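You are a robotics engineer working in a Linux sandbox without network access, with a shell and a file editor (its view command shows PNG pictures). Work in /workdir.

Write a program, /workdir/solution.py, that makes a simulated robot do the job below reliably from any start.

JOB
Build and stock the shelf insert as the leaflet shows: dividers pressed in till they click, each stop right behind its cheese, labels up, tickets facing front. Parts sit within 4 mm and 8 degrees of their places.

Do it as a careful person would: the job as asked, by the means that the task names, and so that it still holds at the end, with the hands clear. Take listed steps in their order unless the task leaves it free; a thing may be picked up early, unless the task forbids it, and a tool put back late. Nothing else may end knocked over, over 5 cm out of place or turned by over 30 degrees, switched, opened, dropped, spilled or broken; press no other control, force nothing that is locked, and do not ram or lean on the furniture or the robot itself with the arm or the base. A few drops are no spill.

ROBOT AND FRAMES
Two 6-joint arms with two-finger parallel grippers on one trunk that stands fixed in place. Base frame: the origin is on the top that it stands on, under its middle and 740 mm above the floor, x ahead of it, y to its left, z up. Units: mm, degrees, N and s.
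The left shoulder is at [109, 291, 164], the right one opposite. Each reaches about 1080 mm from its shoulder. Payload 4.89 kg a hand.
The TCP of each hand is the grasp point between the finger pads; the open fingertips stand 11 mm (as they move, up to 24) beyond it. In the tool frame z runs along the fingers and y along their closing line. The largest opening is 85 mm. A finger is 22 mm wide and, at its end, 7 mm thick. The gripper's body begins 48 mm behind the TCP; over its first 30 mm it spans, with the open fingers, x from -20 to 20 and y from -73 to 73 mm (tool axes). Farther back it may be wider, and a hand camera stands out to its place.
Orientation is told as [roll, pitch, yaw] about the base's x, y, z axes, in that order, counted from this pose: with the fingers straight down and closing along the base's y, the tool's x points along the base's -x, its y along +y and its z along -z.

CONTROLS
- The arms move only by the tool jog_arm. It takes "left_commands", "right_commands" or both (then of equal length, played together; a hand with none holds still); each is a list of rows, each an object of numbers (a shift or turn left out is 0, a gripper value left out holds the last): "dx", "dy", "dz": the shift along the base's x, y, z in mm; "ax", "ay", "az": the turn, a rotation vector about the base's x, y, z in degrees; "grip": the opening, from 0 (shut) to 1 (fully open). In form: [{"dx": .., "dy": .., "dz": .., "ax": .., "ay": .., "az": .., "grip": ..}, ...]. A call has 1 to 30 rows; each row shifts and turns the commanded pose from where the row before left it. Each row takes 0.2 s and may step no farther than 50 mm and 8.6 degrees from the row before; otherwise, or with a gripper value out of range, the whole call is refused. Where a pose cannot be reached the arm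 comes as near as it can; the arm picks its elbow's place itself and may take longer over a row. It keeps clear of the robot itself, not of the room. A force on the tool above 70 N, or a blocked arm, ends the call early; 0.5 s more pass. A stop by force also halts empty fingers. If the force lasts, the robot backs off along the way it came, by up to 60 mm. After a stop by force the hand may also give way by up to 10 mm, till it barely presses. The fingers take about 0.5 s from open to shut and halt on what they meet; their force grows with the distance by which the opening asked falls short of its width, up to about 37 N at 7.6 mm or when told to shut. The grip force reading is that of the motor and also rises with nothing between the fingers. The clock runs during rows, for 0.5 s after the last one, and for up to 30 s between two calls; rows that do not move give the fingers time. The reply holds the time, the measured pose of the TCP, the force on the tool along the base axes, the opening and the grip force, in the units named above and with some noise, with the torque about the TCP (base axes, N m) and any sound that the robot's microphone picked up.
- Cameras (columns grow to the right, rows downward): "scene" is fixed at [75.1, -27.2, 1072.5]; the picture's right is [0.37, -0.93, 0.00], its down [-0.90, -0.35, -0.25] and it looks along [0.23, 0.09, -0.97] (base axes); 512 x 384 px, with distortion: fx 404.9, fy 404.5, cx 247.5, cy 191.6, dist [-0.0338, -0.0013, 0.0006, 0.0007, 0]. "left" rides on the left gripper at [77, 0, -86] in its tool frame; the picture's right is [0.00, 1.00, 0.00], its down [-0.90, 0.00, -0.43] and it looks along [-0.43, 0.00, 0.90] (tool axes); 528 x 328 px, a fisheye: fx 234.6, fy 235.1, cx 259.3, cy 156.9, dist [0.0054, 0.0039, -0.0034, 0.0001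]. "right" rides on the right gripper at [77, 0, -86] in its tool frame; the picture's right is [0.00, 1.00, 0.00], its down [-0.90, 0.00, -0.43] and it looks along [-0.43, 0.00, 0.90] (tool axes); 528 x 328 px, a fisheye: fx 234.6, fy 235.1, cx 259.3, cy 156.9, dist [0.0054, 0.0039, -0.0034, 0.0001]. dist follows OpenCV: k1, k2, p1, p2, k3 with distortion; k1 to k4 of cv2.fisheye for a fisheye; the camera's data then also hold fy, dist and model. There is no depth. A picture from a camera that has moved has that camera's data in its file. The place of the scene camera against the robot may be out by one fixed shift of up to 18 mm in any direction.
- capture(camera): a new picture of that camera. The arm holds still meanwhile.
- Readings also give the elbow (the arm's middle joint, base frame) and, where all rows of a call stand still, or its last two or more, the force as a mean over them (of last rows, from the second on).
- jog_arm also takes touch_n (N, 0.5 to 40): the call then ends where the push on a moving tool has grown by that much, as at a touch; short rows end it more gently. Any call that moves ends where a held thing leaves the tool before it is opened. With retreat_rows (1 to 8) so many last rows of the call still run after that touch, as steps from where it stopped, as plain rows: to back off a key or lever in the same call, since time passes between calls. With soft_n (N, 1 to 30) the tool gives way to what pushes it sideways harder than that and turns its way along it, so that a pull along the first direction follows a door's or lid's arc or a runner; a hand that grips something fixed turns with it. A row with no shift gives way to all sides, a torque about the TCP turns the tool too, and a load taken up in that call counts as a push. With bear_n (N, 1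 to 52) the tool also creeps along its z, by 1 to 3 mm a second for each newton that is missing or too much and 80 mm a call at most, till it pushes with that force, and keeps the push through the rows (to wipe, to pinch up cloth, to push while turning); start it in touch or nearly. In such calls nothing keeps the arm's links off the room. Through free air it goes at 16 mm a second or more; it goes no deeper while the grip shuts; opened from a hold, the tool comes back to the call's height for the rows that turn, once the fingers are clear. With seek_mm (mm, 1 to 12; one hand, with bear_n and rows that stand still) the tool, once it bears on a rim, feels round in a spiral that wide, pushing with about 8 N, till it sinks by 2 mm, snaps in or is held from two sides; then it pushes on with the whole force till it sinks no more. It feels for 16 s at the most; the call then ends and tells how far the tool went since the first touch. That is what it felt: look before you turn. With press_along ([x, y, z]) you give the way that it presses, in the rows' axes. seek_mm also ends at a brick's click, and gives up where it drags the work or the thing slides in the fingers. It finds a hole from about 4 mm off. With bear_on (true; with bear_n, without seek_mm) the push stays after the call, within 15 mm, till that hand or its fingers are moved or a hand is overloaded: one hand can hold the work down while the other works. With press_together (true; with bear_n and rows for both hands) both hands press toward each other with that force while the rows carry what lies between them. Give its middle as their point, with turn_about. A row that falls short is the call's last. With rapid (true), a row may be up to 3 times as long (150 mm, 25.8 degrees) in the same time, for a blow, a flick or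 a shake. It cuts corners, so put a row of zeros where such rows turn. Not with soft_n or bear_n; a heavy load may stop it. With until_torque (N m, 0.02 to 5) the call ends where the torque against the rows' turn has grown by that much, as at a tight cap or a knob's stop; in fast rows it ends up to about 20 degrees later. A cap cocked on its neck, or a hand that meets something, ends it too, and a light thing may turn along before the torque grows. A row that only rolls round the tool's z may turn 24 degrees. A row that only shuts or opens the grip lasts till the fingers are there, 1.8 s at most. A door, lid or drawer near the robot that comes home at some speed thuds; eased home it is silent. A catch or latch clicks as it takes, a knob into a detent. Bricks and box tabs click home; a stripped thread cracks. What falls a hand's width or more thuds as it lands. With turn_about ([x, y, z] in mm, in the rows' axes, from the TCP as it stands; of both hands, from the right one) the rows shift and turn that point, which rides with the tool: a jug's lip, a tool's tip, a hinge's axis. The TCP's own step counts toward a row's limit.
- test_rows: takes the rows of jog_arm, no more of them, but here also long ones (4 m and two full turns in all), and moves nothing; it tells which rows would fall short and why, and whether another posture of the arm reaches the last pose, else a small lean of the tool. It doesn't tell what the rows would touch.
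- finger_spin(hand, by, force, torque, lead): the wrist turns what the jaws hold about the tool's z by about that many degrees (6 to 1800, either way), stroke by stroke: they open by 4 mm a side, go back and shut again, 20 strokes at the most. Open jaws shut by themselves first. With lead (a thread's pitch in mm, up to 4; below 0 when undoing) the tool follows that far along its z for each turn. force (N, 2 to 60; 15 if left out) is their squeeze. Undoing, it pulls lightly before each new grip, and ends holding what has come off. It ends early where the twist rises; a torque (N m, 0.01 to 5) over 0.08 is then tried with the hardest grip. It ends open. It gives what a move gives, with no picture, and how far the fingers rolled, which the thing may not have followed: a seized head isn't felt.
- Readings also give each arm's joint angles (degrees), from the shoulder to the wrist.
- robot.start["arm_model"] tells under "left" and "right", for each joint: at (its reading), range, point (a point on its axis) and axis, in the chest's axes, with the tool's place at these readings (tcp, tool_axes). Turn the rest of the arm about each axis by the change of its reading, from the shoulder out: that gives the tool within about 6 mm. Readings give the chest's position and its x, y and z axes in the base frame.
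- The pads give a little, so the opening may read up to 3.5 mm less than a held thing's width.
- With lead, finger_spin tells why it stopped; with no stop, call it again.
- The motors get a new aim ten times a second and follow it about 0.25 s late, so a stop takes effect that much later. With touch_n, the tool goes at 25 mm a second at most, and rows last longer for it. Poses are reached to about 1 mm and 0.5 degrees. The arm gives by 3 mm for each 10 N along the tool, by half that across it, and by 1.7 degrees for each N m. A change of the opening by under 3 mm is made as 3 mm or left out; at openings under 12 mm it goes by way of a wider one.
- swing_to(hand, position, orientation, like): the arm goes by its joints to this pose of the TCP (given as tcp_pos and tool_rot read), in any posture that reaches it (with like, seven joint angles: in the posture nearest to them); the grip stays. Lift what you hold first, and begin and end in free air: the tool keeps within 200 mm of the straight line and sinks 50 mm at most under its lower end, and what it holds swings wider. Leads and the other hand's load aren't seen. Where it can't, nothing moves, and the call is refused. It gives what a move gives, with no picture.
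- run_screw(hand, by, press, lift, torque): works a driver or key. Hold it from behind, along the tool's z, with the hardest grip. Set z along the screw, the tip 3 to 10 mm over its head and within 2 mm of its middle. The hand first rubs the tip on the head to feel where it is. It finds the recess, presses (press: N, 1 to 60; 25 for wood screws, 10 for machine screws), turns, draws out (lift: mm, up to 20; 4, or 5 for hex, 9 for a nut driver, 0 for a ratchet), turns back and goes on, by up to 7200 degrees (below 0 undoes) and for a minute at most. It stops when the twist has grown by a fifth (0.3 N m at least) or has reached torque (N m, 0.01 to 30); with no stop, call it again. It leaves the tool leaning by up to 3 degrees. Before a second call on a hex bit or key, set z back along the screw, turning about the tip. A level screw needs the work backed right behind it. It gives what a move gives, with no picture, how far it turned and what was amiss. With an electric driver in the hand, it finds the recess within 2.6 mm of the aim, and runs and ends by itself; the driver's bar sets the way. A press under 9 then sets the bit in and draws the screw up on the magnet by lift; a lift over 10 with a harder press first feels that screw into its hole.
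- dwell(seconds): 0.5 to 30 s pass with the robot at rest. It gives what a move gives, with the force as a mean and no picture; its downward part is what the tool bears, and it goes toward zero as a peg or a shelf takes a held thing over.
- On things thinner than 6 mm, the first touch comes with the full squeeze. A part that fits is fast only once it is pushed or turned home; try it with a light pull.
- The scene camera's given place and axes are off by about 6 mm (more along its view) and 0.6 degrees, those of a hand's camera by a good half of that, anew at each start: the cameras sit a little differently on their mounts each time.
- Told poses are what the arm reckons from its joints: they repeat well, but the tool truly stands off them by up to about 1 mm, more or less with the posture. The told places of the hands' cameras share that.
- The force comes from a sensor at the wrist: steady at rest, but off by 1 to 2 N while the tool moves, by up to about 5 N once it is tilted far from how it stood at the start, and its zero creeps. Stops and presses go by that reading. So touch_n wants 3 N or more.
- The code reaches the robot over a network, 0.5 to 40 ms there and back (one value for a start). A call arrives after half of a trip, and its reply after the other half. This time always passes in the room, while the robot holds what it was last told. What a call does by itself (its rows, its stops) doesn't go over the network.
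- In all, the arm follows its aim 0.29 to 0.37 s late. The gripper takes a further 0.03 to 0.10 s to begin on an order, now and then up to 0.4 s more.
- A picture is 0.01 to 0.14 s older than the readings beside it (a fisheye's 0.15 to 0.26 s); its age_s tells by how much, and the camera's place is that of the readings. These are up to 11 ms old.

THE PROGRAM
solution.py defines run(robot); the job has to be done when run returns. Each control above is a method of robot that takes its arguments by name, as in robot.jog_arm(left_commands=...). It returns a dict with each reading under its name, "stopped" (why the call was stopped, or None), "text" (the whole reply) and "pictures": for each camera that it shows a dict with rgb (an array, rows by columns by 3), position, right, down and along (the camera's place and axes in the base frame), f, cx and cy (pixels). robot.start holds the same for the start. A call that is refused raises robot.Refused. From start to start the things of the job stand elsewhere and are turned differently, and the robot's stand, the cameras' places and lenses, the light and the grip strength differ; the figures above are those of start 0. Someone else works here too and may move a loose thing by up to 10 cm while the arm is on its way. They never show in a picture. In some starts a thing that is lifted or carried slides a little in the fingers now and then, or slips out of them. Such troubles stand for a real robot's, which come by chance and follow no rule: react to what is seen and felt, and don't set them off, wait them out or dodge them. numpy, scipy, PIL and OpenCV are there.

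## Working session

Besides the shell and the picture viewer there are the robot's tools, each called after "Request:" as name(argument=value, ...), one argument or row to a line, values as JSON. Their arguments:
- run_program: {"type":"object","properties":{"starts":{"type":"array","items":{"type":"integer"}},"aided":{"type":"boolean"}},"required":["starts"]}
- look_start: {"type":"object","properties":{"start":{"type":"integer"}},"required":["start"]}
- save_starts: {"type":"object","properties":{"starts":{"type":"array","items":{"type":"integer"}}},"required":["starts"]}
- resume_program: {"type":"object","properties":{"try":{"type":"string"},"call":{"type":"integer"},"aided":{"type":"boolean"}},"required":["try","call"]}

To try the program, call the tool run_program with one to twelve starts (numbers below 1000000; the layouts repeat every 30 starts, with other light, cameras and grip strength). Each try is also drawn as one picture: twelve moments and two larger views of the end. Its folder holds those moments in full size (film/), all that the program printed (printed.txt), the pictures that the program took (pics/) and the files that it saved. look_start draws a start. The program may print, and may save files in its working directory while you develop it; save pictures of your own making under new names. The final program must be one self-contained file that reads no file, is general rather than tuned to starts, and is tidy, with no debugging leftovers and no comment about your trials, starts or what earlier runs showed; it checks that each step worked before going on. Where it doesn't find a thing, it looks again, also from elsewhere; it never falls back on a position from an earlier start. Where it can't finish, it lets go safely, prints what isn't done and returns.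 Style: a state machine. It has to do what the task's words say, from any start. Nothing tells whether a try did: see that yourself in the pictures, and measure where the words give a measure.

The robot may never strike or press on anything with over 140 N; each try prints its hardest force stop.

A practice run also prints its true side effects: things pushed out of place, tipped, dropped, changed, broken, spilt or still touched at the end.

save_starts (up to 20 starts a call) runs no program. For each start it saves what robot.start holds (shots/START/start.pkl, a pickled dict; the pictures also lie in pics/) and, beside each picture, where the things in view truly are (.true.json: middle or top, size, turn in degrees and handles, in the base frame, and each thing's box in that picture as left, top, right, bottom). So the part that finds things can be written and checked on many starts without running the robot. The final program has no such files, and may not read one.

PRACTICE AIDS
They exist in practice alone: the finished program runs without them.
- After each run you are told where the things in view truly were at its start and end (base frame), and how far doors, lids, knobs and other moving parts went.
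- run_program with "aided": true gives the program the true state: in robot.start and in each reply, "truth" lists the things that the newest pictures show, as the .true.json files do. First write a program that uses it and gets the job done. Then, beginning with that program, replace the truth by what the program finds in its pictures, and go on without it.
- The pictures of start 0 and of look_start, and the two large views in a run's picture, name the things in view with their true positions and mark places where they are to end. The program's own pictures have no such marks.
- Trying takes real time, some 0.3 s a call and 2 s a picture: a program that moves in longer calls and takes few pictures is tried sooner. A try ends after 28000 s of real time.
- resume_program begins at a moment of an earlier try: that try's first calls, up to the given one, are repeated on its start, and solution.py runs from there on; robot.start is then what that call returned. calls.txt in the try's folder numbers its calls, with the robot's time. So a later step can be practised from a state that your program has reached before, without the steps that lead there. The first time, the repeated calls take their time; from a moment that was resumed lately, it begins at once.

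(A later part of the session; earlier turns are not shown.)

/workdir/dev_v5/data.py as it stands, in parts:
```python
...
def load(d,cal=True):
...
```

View /workdir/tmp/ends030.png

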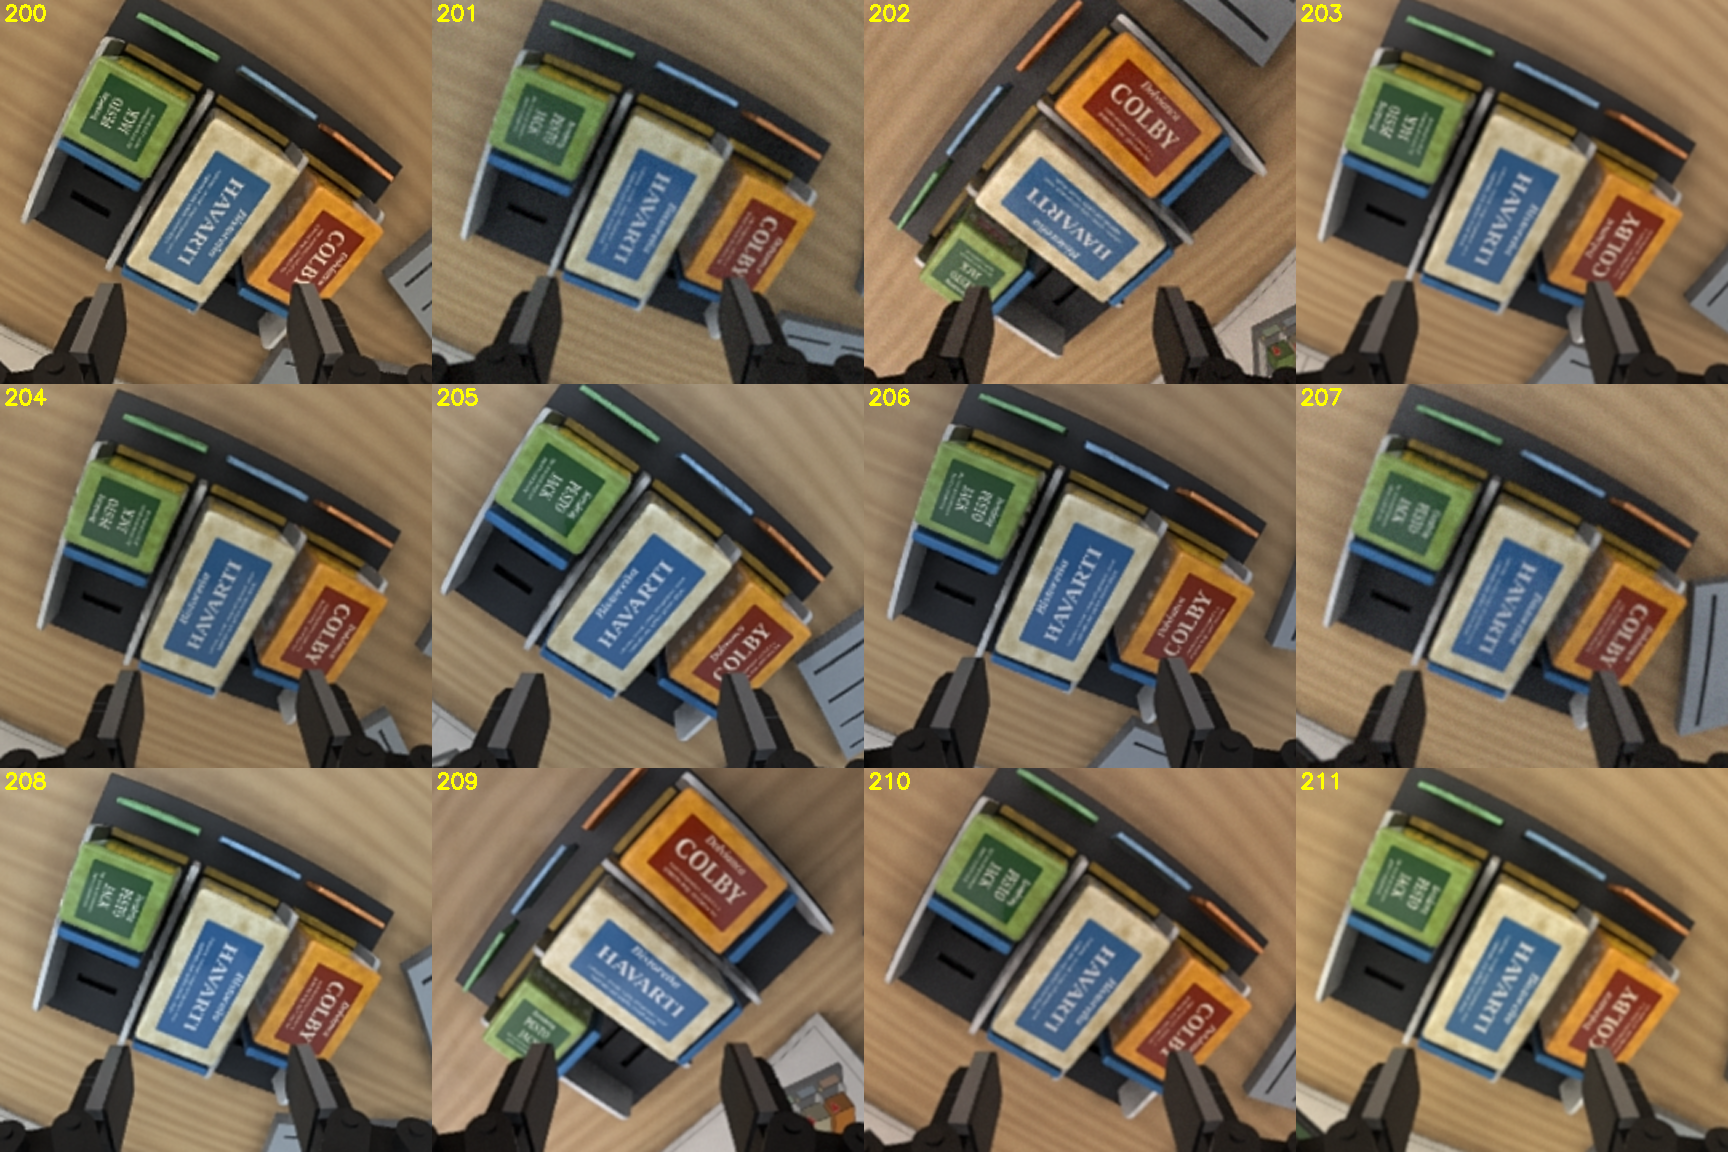

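```bash
cd /workdir; cat > tmp/seq.py <<'EOF'
import glob,json,cv2,numpy as np,sys
s,a,b=map(int,sys.argv[1:4]); cols=int(sys.argv[4]); sc=float(sys.argv[5])
fs=[f for f in sorted(glob.glob(f'runs/030_start{s}/pics/*.png')) if a<=int(f.split('/')[-1][:3])<=b]
tiles=[]
for f in fs:
    im=cv2.resize(cv2.imread(f)[0:290,90:440],None,fx=sc,fy=sc,interpolation=cv2.INTER_AREA); cv2.putText(im,f.split('/')[-1][:5],(4,16),0,0.55,(0,255,255),2); tiles.append(im)
while len(tiles)%cols: tiles.append(tiles[0]*0)
cv2.imwrite(sys.argv[6],np.vstack([np.hstack(tiles[i:i+cols]) for i in range(0,len(tiles),cols)]))
EOF
python3 tmp/seq.py 210 421 575 6 0.8 tmp/s210.png
for s in 202 203 206 209; do echo == $s; python3 - $s <<'EOF'
import glob,json,sys
for f in sorted(glob.glob(f'/workdir/runs/030_start{sys.argv[1]}/pics/*.json'))[15:]:
    p=json.load(open(f))['position']; print(f.split('/')[-1][:5]+'(%d,%d,%d)'%tuple(p),end=' ')
print()
EOF
done
```

```text
== 202
066_l(227,54,207) 068_l(226,54,174) 077_l(277,-186,198) 087_l(355,-79,216) 090_l(318,-287,216) 096_l(220,92,208) 098_l(220,92,174) 107_l(278,-122,199) 117_l(355,-15,216) 121_l(318,-223,216) 126_l(215,129,207) 128_l(214,129,174) 136_l(278,-58,199) 145_l(355,48,216) 149_l(318,-159,217) 154_l(209,166,208) 156_l(208,166,174) 164_l(277,6,199) 174_l(355,113,215) 178_l(319,-94,215) 183_l(498,213,229) 185_l(497,214,195) 193_l(347,-77,220) 202_l(241,-154,215) 205_l(448,-117,215) 211_l(476,279,228) 213_l(475,279,195) 220_l(397,-12,220) 229_l(291,-89,216) 233_l(498,-53,215) 238_l(455,343,229) 240_l(455,343,195) 248_l(373,51,220) 256_l(266,-26,215) 260_l(473,9,215) 265_l(405,327,207) 267_l(405,327,173) 275_l(270,-76,200) 283_l(163,-154,216) 286_l(370,-117,215) 292_l(447,197,208) 294_l(447,198,173) 301_l(270,-12,199) 310_l(162,-90,216) 313_l(370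,-54,215) 318_l(426,262,207) 320_l(426,263,174) 328_l(270,51,198) 341_l(163,-27,216) 344_l(370,10,216) 357_r(375,-457,217) 361_r(578,-461,218) 365_r(407,-359,218) 368_r(304,-530,218) 371_r(476,-633,218) 377_r(420,-430,216) 379_r(419,-429,183) 386_r(242,-155,240) 394_r(321,-260,215) 398_r(282,-54,215) 403_r(196,-231,217) 405_r(197,-231,183) 412_r(254,-27,241) 421_r(332,-132,215) 424_r(294,72,215) 438_l(289,-442,226) 440_l(289,-440,192) 447_l(266,-90,249) 454_l(343,16,215) 458_l(306,-190,216) 463_l(415,-60,256) 466_l(292,-32,255) 469_l(307,-158,255) 
== 203
066_l(221,90,208) 068_l(221,91,174) 078_l(404,96,265) 082_l(280,186,264) 085_l(192,63,265) 089_l(314,-25,264) 095_l(221,90,208) 097_l(220,90,173) 105_l(278,-235,198) 116_l(355,-128,216) 120_l(319,-335,215) 125_l(227,128,208) 127_l(226,128,175) 135_l(278,-171,199) 145_l(355,-65,216) 149_l(319,-272,216) 154_l(232,164,208) 156_l(232,165,175) 164_l(278,-107,200) 174_l(354,-1,217) 178_l(319,-208,216) 183_l(238,203,208) 185_l(238,203,174) 193_l(279,-43,201) 202_l(355,62,216) 205_l(319,-144,216) 210_l(521,84,229) 213_l(521,84,194) 220_l(347,-126,219) 229_l(241,-203,216) 232_l(447,-166,215) 238_l(524,151,229) 240_l(524,152,195) 247_l(398,-62,221) 256_l(291,-139,216) 259_l(498,-102,215) 265_l(528,219,229) 267_l(528,219,195) 274_l(373,1,220) 283_l(266,-75,216) 286_l(472,-38,215) 291_l(475,222,207) 293_l(476,223,174) 301_l(270,-125,199) 309_l(163,-203,216) 313_l(369,-167,215) 318_l(467,87,208) 320_l(468,87,174) 327_l(269,-62,198) 336_l(163,-139,216) 339_l(370,-102,215) 344_l(470,154,208) 346_l(470,155,174) 354_l(269,1,199) 366_l(163,-75,216) 370_l(370,-38,216) 383_r(397,-355,217) 385_r(396,-356,183) 392_r(243,-204,240) 401_r(320,-309,216) 404_r(282,-104,216) 418_l(302,-391,217) 420_l(302,-392,183) 427_l(254,-74,240) 436_l(332,31,216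) 439_l(295,-176,215) 452_r(456,-126,226) 454_r(456,-124,192) 461_r(268,-140,249) 469_r(344,-245,215) 472_r(306,-40,215) 476_r(335,-63,255) 479_r(274,-172,255) 482_r(398,-193,255) 
== 206
067_l(181,10,208) 069_l(181,11,174) 078_l(277,-236,199) 089_l(354,-128,216) 092_l(318,-336,216) 098_l(172,48,207) 100_l(172,49,175) 108_l(277,-172,199) 119_l(353,-64,215) 123_l(318,-272,215) 128_l(162,85,208) 130_l(162,85,174) 138_l(277,-108,198) 148_l(354,-1,215) 152_l(318,-208,215) 157_l(152,122,207) 159_l(152,123,174) 167_l(278,-44,200) 177_l(354,62,216) 181_l(318,-144,216) 186_l(525,79,229) 188_l(526,78,195) 196_l(347,-127,220) 205_l(240,-204,215) 208_l(447,-167,215) 214_l(531,145,229) 216_l(532,146,195) 223_l(397,-62,221) 232_l(290,-140,215) 235_l(497,-104,215) 241_l(538,213,229) 243_l(537,213,195) 251_l(371,1,220) 259_l(264,-75,215) 262_l(471,-40,215) 268_l(485,217,208) 270_l(485,218,174) 277_l(269,-126,199) 286_l(162,-203,215) 289_l(369,-167,215) 295_l(474,82,208) 297_l(473,82,173) 304_l(269,-63,199) 313_l(162,-140,215) 316_l(370,-103,215) 321_l(478,150,207) 323_l(478,150,174) 331_l(269,0,199) 344_l(162,-76,216) 347_l(370,-39,215) 369_l(270,-343,154) 371_l(261,-357,127) 378_l(245,-349,218) 382_l(277,-293,239) 386_l(306,-239,259) 444_r(236,-515,210) 446_r(216,-501,186) 464_r(566,-442,218) 467_r(392,-344,218) 470_r(293,-516,218) 473_r(467,-616,217) 479_r(385,-541,217) 481_r(386,-542,183) 488_r(241,-204,241) 496_r(319,-310,215) 500_r(280,-104,216) 505_r(423,-127,217) 507_r(424,-126,183) 514_r(253,-77,240) 522_r(331,-183,216) 526_r(292,23,216) 531_r(366,-356,226) 533_r(366,-356,192) 540_r(266,-141,248) 547_r(344,-246,215) 551_r(305,-40,215) 555_r(335,-64,256) 558_r(273,-173,255) 561_r(397,-193,256) 
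== 209
066_l(77,171,208) 068_l(76,172,174) 077_l(228,-135,199) 086_l(305,-27,216) 090_l(268,-235,215) 095_l(84,209,208) 098_l(84,209,175) 106_l(228,-70,201) 116_l(304,36,215) 120_l(268,-171,215) 140_r(91,245,208) 143_r(92,245,174) 150_r(227,-7,199) 159_r(305,-113,216) 163_r(267,92,215) 168_r(99,282,208) 170_r(99,282,175) 178_r(228,56,200) 188_r(306,-49,216) 191_r(266,156,215) 205_l(416,218,228) 207_l(415,220,195) 215_l(297,-26,220) 224_l(191,-103,216) 227_l(398,-63,216) 232_l(378,277,229) 234_l(378,277,195) 242_l(347,39,220) 251_l(241,-39,216) 254_l(447,0,216) 259_l(342,336,228) 261_l(342,335,195) 269_l(321,104,220) 277_l(215,25,216) 281_l(421,64,215) 286_l(298,306,208) 288_l(298,307,174) 295_l(218,-26,199) 304_l(113,-104,216) 307_l(320,-64,215) 313_l(371,192,207) 315_l(370,192,174) 322_l(219,38,199) 331_l(113,-39,216) 334_l(319,-1,216) 339_l(333,249,207) 341_l(333,250,173) 348_l(218,103,198) 357_l(111,24,215) 360_l(318,64,216) 365_l(173,-230,216) 368_l(173,-229,183) 373_l(385,-281,218) 376_l(292,-102,218) 379_l(115,-194,218) 382_l(206,-373,218) 389_l(314,-324,218) 391_l(314,-322,183) 398_l(191,-102,240) 407_l(268,4,216) 410_l(234,-202,215) 415_l(62,-211,216) 417_l(63,-211,183) 425_l(203,24,241) 433_l(279,133,216) 436_l(246,-74,216) 441_l(317,-314,226) 443_l(317,-315,192) 451_l(216,-39,250) 458_l(293,68,216) 461_l(259,-138,216) 466_l(364,-7,256) 470_l(241,19,255) 473_l(257,-106,255) 
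```

View /workdir/tmp/s210.png

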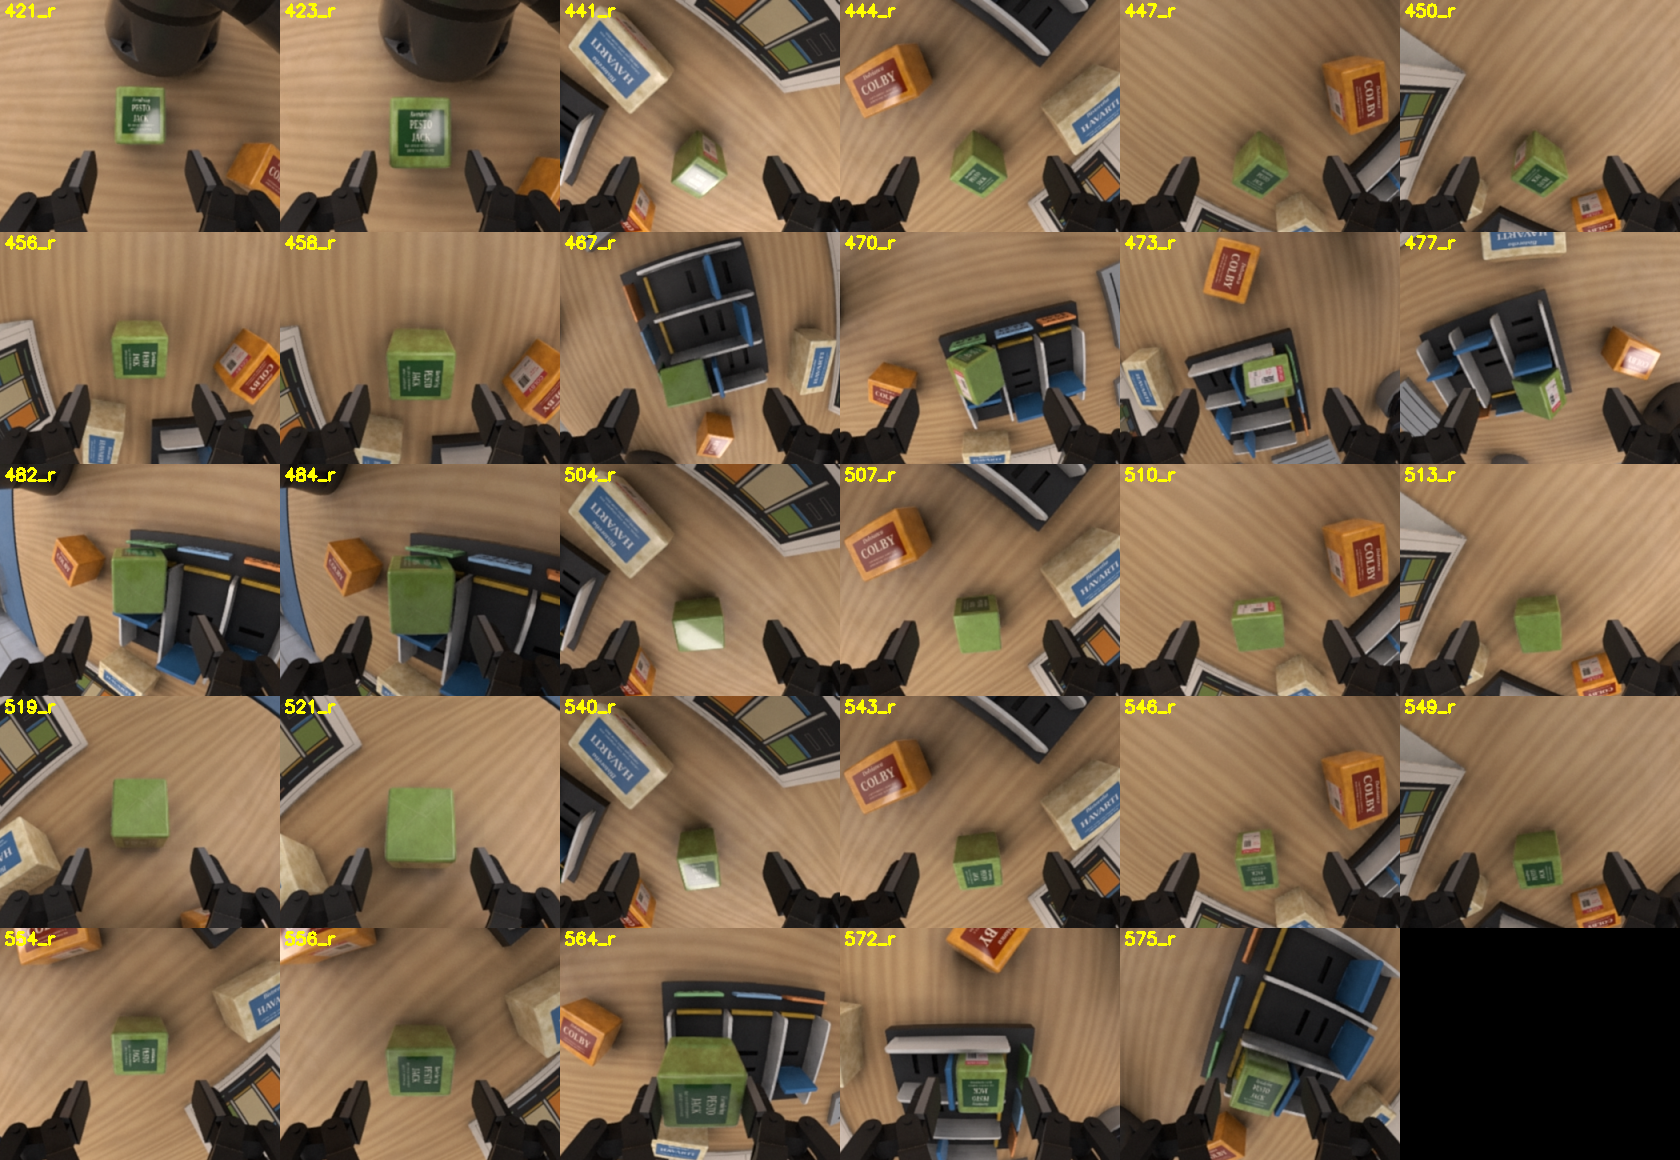

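```bash
cd /workdir; python3 tmp/seq.py 202 357 379 7 0.7 tmp/a.png; python3 tmp/seq.py 203 66 97 8 0.7 tmp/b.png; python3 tmp/seq.py 206 369 464 8 0.7 tmp/c.png; python3 tmp/seq.py 209 365 391 8 0.7 tmp/d.png; python3 - <<'EOF'
import cv2,numpy as np,glob
rows=[]
for s,n in zip((202,203,206,209),'abcd'):
    im=cv2.imread(f'/workdir/tmp/{n}.png'); im=np.pad(im,((0,0),(0,8*245-im.shape[1]),(0,0))); cv2.putText(im,str(s),(4,195),0,0.8,(255,255,255),2); rows.append(im)
cv2.imwrite('/workdir/tmp/extra.png',np.vstack(rows))
EOF
sed -n 48,75p runs/030_start203/calls.txt | tr '\n' ';'; echo; sed -n 312,345p runs/030_start206/calls.txt | tr '\n' ';'; echo; sed -n 318,345p runs/030_start209/calls.txt | tr '\n' ';'
```

```text
48 96.6 s jog_arm;49 96.6 s capture;50 97.5 s test_rows;51 101.6 s jog_arm;52 102.8 s jog_arm;53 104.1 s jog_arm;54 104.1 s capture;55 106.6 s jog_arm;56 106.6 s capture;57 109.3 s jog_arm;58 110.7 s jog_arm;59 112.0 s jog_arm;60 113.2 s jog_arm;61 115.0 s jog_arm;62 115.1 s test_rows;63 120.8 s jog_arm;64 120.8 s capture;65 120.8 s test_rows;66 124.4 s jog_arm;67 124.5 s capture;68 124.5 s test_rows;69 128.2 s jog_arm;70 128.2 s capture;71 128.2 s test_rows;72 131.8 s jog_arm;73 131.9 s capture;74 133.6 s test_rows;75 137.8 s jog_arm;
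312 500.2 s test_rows;313 500.3 s test_rows;314 500.4 s test_rows;315 500.4 s test_rows;316 500.4 s test_rows;317 500.5 s test_rows;318 500.5 s test_rows;319 500.6 s test_rows;320 500.6 s test_rows;321 500.7 s test_rows;322 500.7 s test_rows;323 500.8 s test_rows;324 500.8 s test_rows;325 500.9 s test_rows;326 504.2 s jog_arm;327 505.4 s jog_arm;328 506.7 s jog_arm;329 506.7 s capture;330 509.1 s jog_arm;331 509.1 s capture;332 510.0 s jog_arm;333 511.3 s jog_arm;334 512.6 s jog_arm;335 514.1 s jog_arm;336 514.1 s test_rows;337 516.2 s jog_arm;338 516.2 s capture;339 516.2 s test_rows;340 516.2 s test_rows;341 517.7 s jog_arm;342 517.7 s capture;343 517.8 s test_rows;344 517.8 s test_rows;345 519.3 s jog_arm;
318 536.9 s capture;319 536.9 s test_rows;320 542.6 s jog_arm;321 542.6 s capture;322 543.2 s test_rows;323 548.8 s jog_arm;324 550.1 s jog_arm;325 551.4 s jog_arm;326 551.4 s capture;327 553.8 s jog_arm;328 553.8 s capture;329 555.2 s jog_arm;330 556.6 s jog_arm;331 556.7 s test_rows;332 563.1 s jog_arm;333 563.1 s capture;334 563.2 s test_rows;335 566.9 s jog_arm;336 566.9 s capture;337 566.9 s test_rows;338 570.6 s jog_arm;339 570.6 s capture;340 570.6 s test_rows;341 574.3 s jog_arm;342 574.3 s capture;343 588.5 s test_rows;344 595.2 s jog_arm;345 597.7 s jog_arm;
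```

View /workdir/tmp/extra.png

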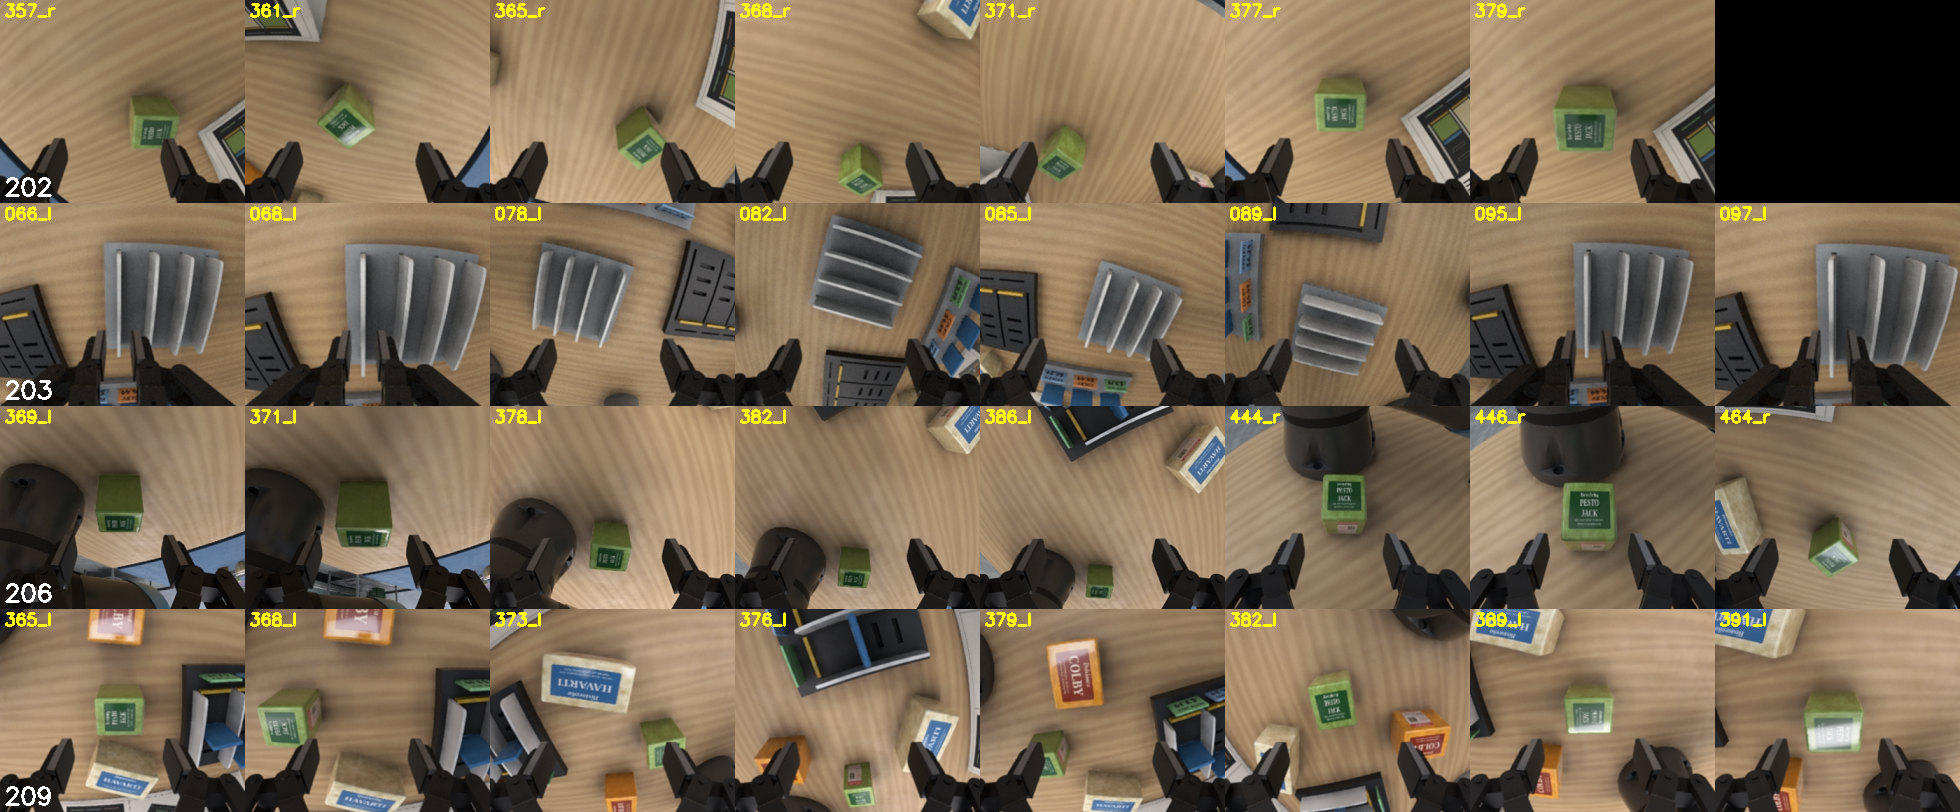

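```bash
cd /workdir; n=$(grep -n 'plan pesto left' runs/029_start116/log.txt | head -1 | cut -d: -f1); sed -n "$n,$((n+16))p" runs/029_start116/log.txt | cut -c1-420; echo; cmp solution.py tmp/solution_clean_030.py && echo "solution.py is the file of the last 12 tries"; grep -nE '#' solution.py | grep -v -- '-----' 
```

```text
plan pesto left [187.8 -462.5 57.0|-126.2 -30.0 0.0] steps 1 cost 2 width 53.0 [15.6 0.0 57.0|180.0 -30.0 0.0]
   jog l 12  [208.4 -434.0 122.3|-126.3 -30.0 0.2] w 69.2 0.1 F [0.6, -1.5, -0.3] t 927.0 
   jog l 3  [208.4 -434.1 117.5|-126.3 -30.0 0.2] w 69.2 0.1 F [0.5, -1.9, -0.5] t 928.3 
   jog l 3 {'touch_n': 10} [208.4 -434.1 117.6|-126.3 -30.0 0.2] w 69.2 0.1 F [0.6, -1.8, -0.5] t 929.6 
   look 108 l
refit pesto [-0.1 1.2 0.0|0.4 0.0 0.0] 0.94 163
   jog l 3 {'touch_n': 10} [198.6 -445.3 90.2|-126.3 -30.0 0.2] w 69.2 0.0 F [0.7, -1.7, -0.6] t 932.0 
   look 109 l
refit pesto [-0.6 -0.7 0.0|0.1 0.0 0.0] 0.88 163
## grasp pesto cpu 101
   jog l 4 {'touch_n': 8} [198.7 -445.3 90.3|-126.3 -30.0 0.2] w 69.2 0.0 F [0.4, -1.5, -0.7] t 933.0 left hand out of reach, approached as far as the arm can: row 1 (row 1: the arm would meet the robot's body; short by 5.0 mm and 0.0 degrees)
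   jog l 3  [198.8 -446.6 91.1|-125.4 -30.2 -0.3] w 69.2 0.0 F [0.4, -2.0, -0.7] t 934.3 
## locate pesto cpu 101
   jog l 3  [198.5 -446.4 129.7|-125.5 -30.2 -0.3] w 69.2 0.1 F [0.5, -2.3, -1.3] t 935.6 
   jog l 3  [198.5 -446.4 129.7|-125.5 -30.2 -0.3] w 85.1 0.1 F [0.9, -2.2, -1.1] t 937.2 
guess pesto [ 177.96 -474.5    30.  ]
   jog l 7  [240.5 -361.0 154.2|-118.8 -0.1 0.2] w 85.1 0.0 F [0.8, -0.4, 0.4] t 939.4 

solution.py is the file of the last 12 tries
89:# Brightness, redness and yellowness of a face that looks up, as steps from the table's wood.
116:# A box without a colour only hides what lies behind it.
372:    in_light = slope * np.exp(GAMMA * colours[:, 1:-1, 0])  # A blurred edge is steepest at its true place in light.
392:# `share` tells how many of the `count` edge points that should show were found in their places.
470:            if z < 80:  # Beyond the table's edge, the floor may have any colour.
631:# `hand` is the hand's pose in the part's frame, and `rest` the part's direction that is to point up if it is put
632:# aside. `steps` counts how often the part must be taken anew before it can go in.
1037:        self.fast = set()  # the dividers that are pressed home
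1038:        self.trail = []  # the places along which the part may have fallen
1039:        self.misses, self.nudged = [], []  # the grasps that have failed, and the nudges that were tried
1040:        self.in_the_way = []  # the parts to be put aside before the job goes on
1470:        place = self.deck.pose @ part.target @ pose(min(part.releases, 2))  # A repeat keeps farther from the lip.
```

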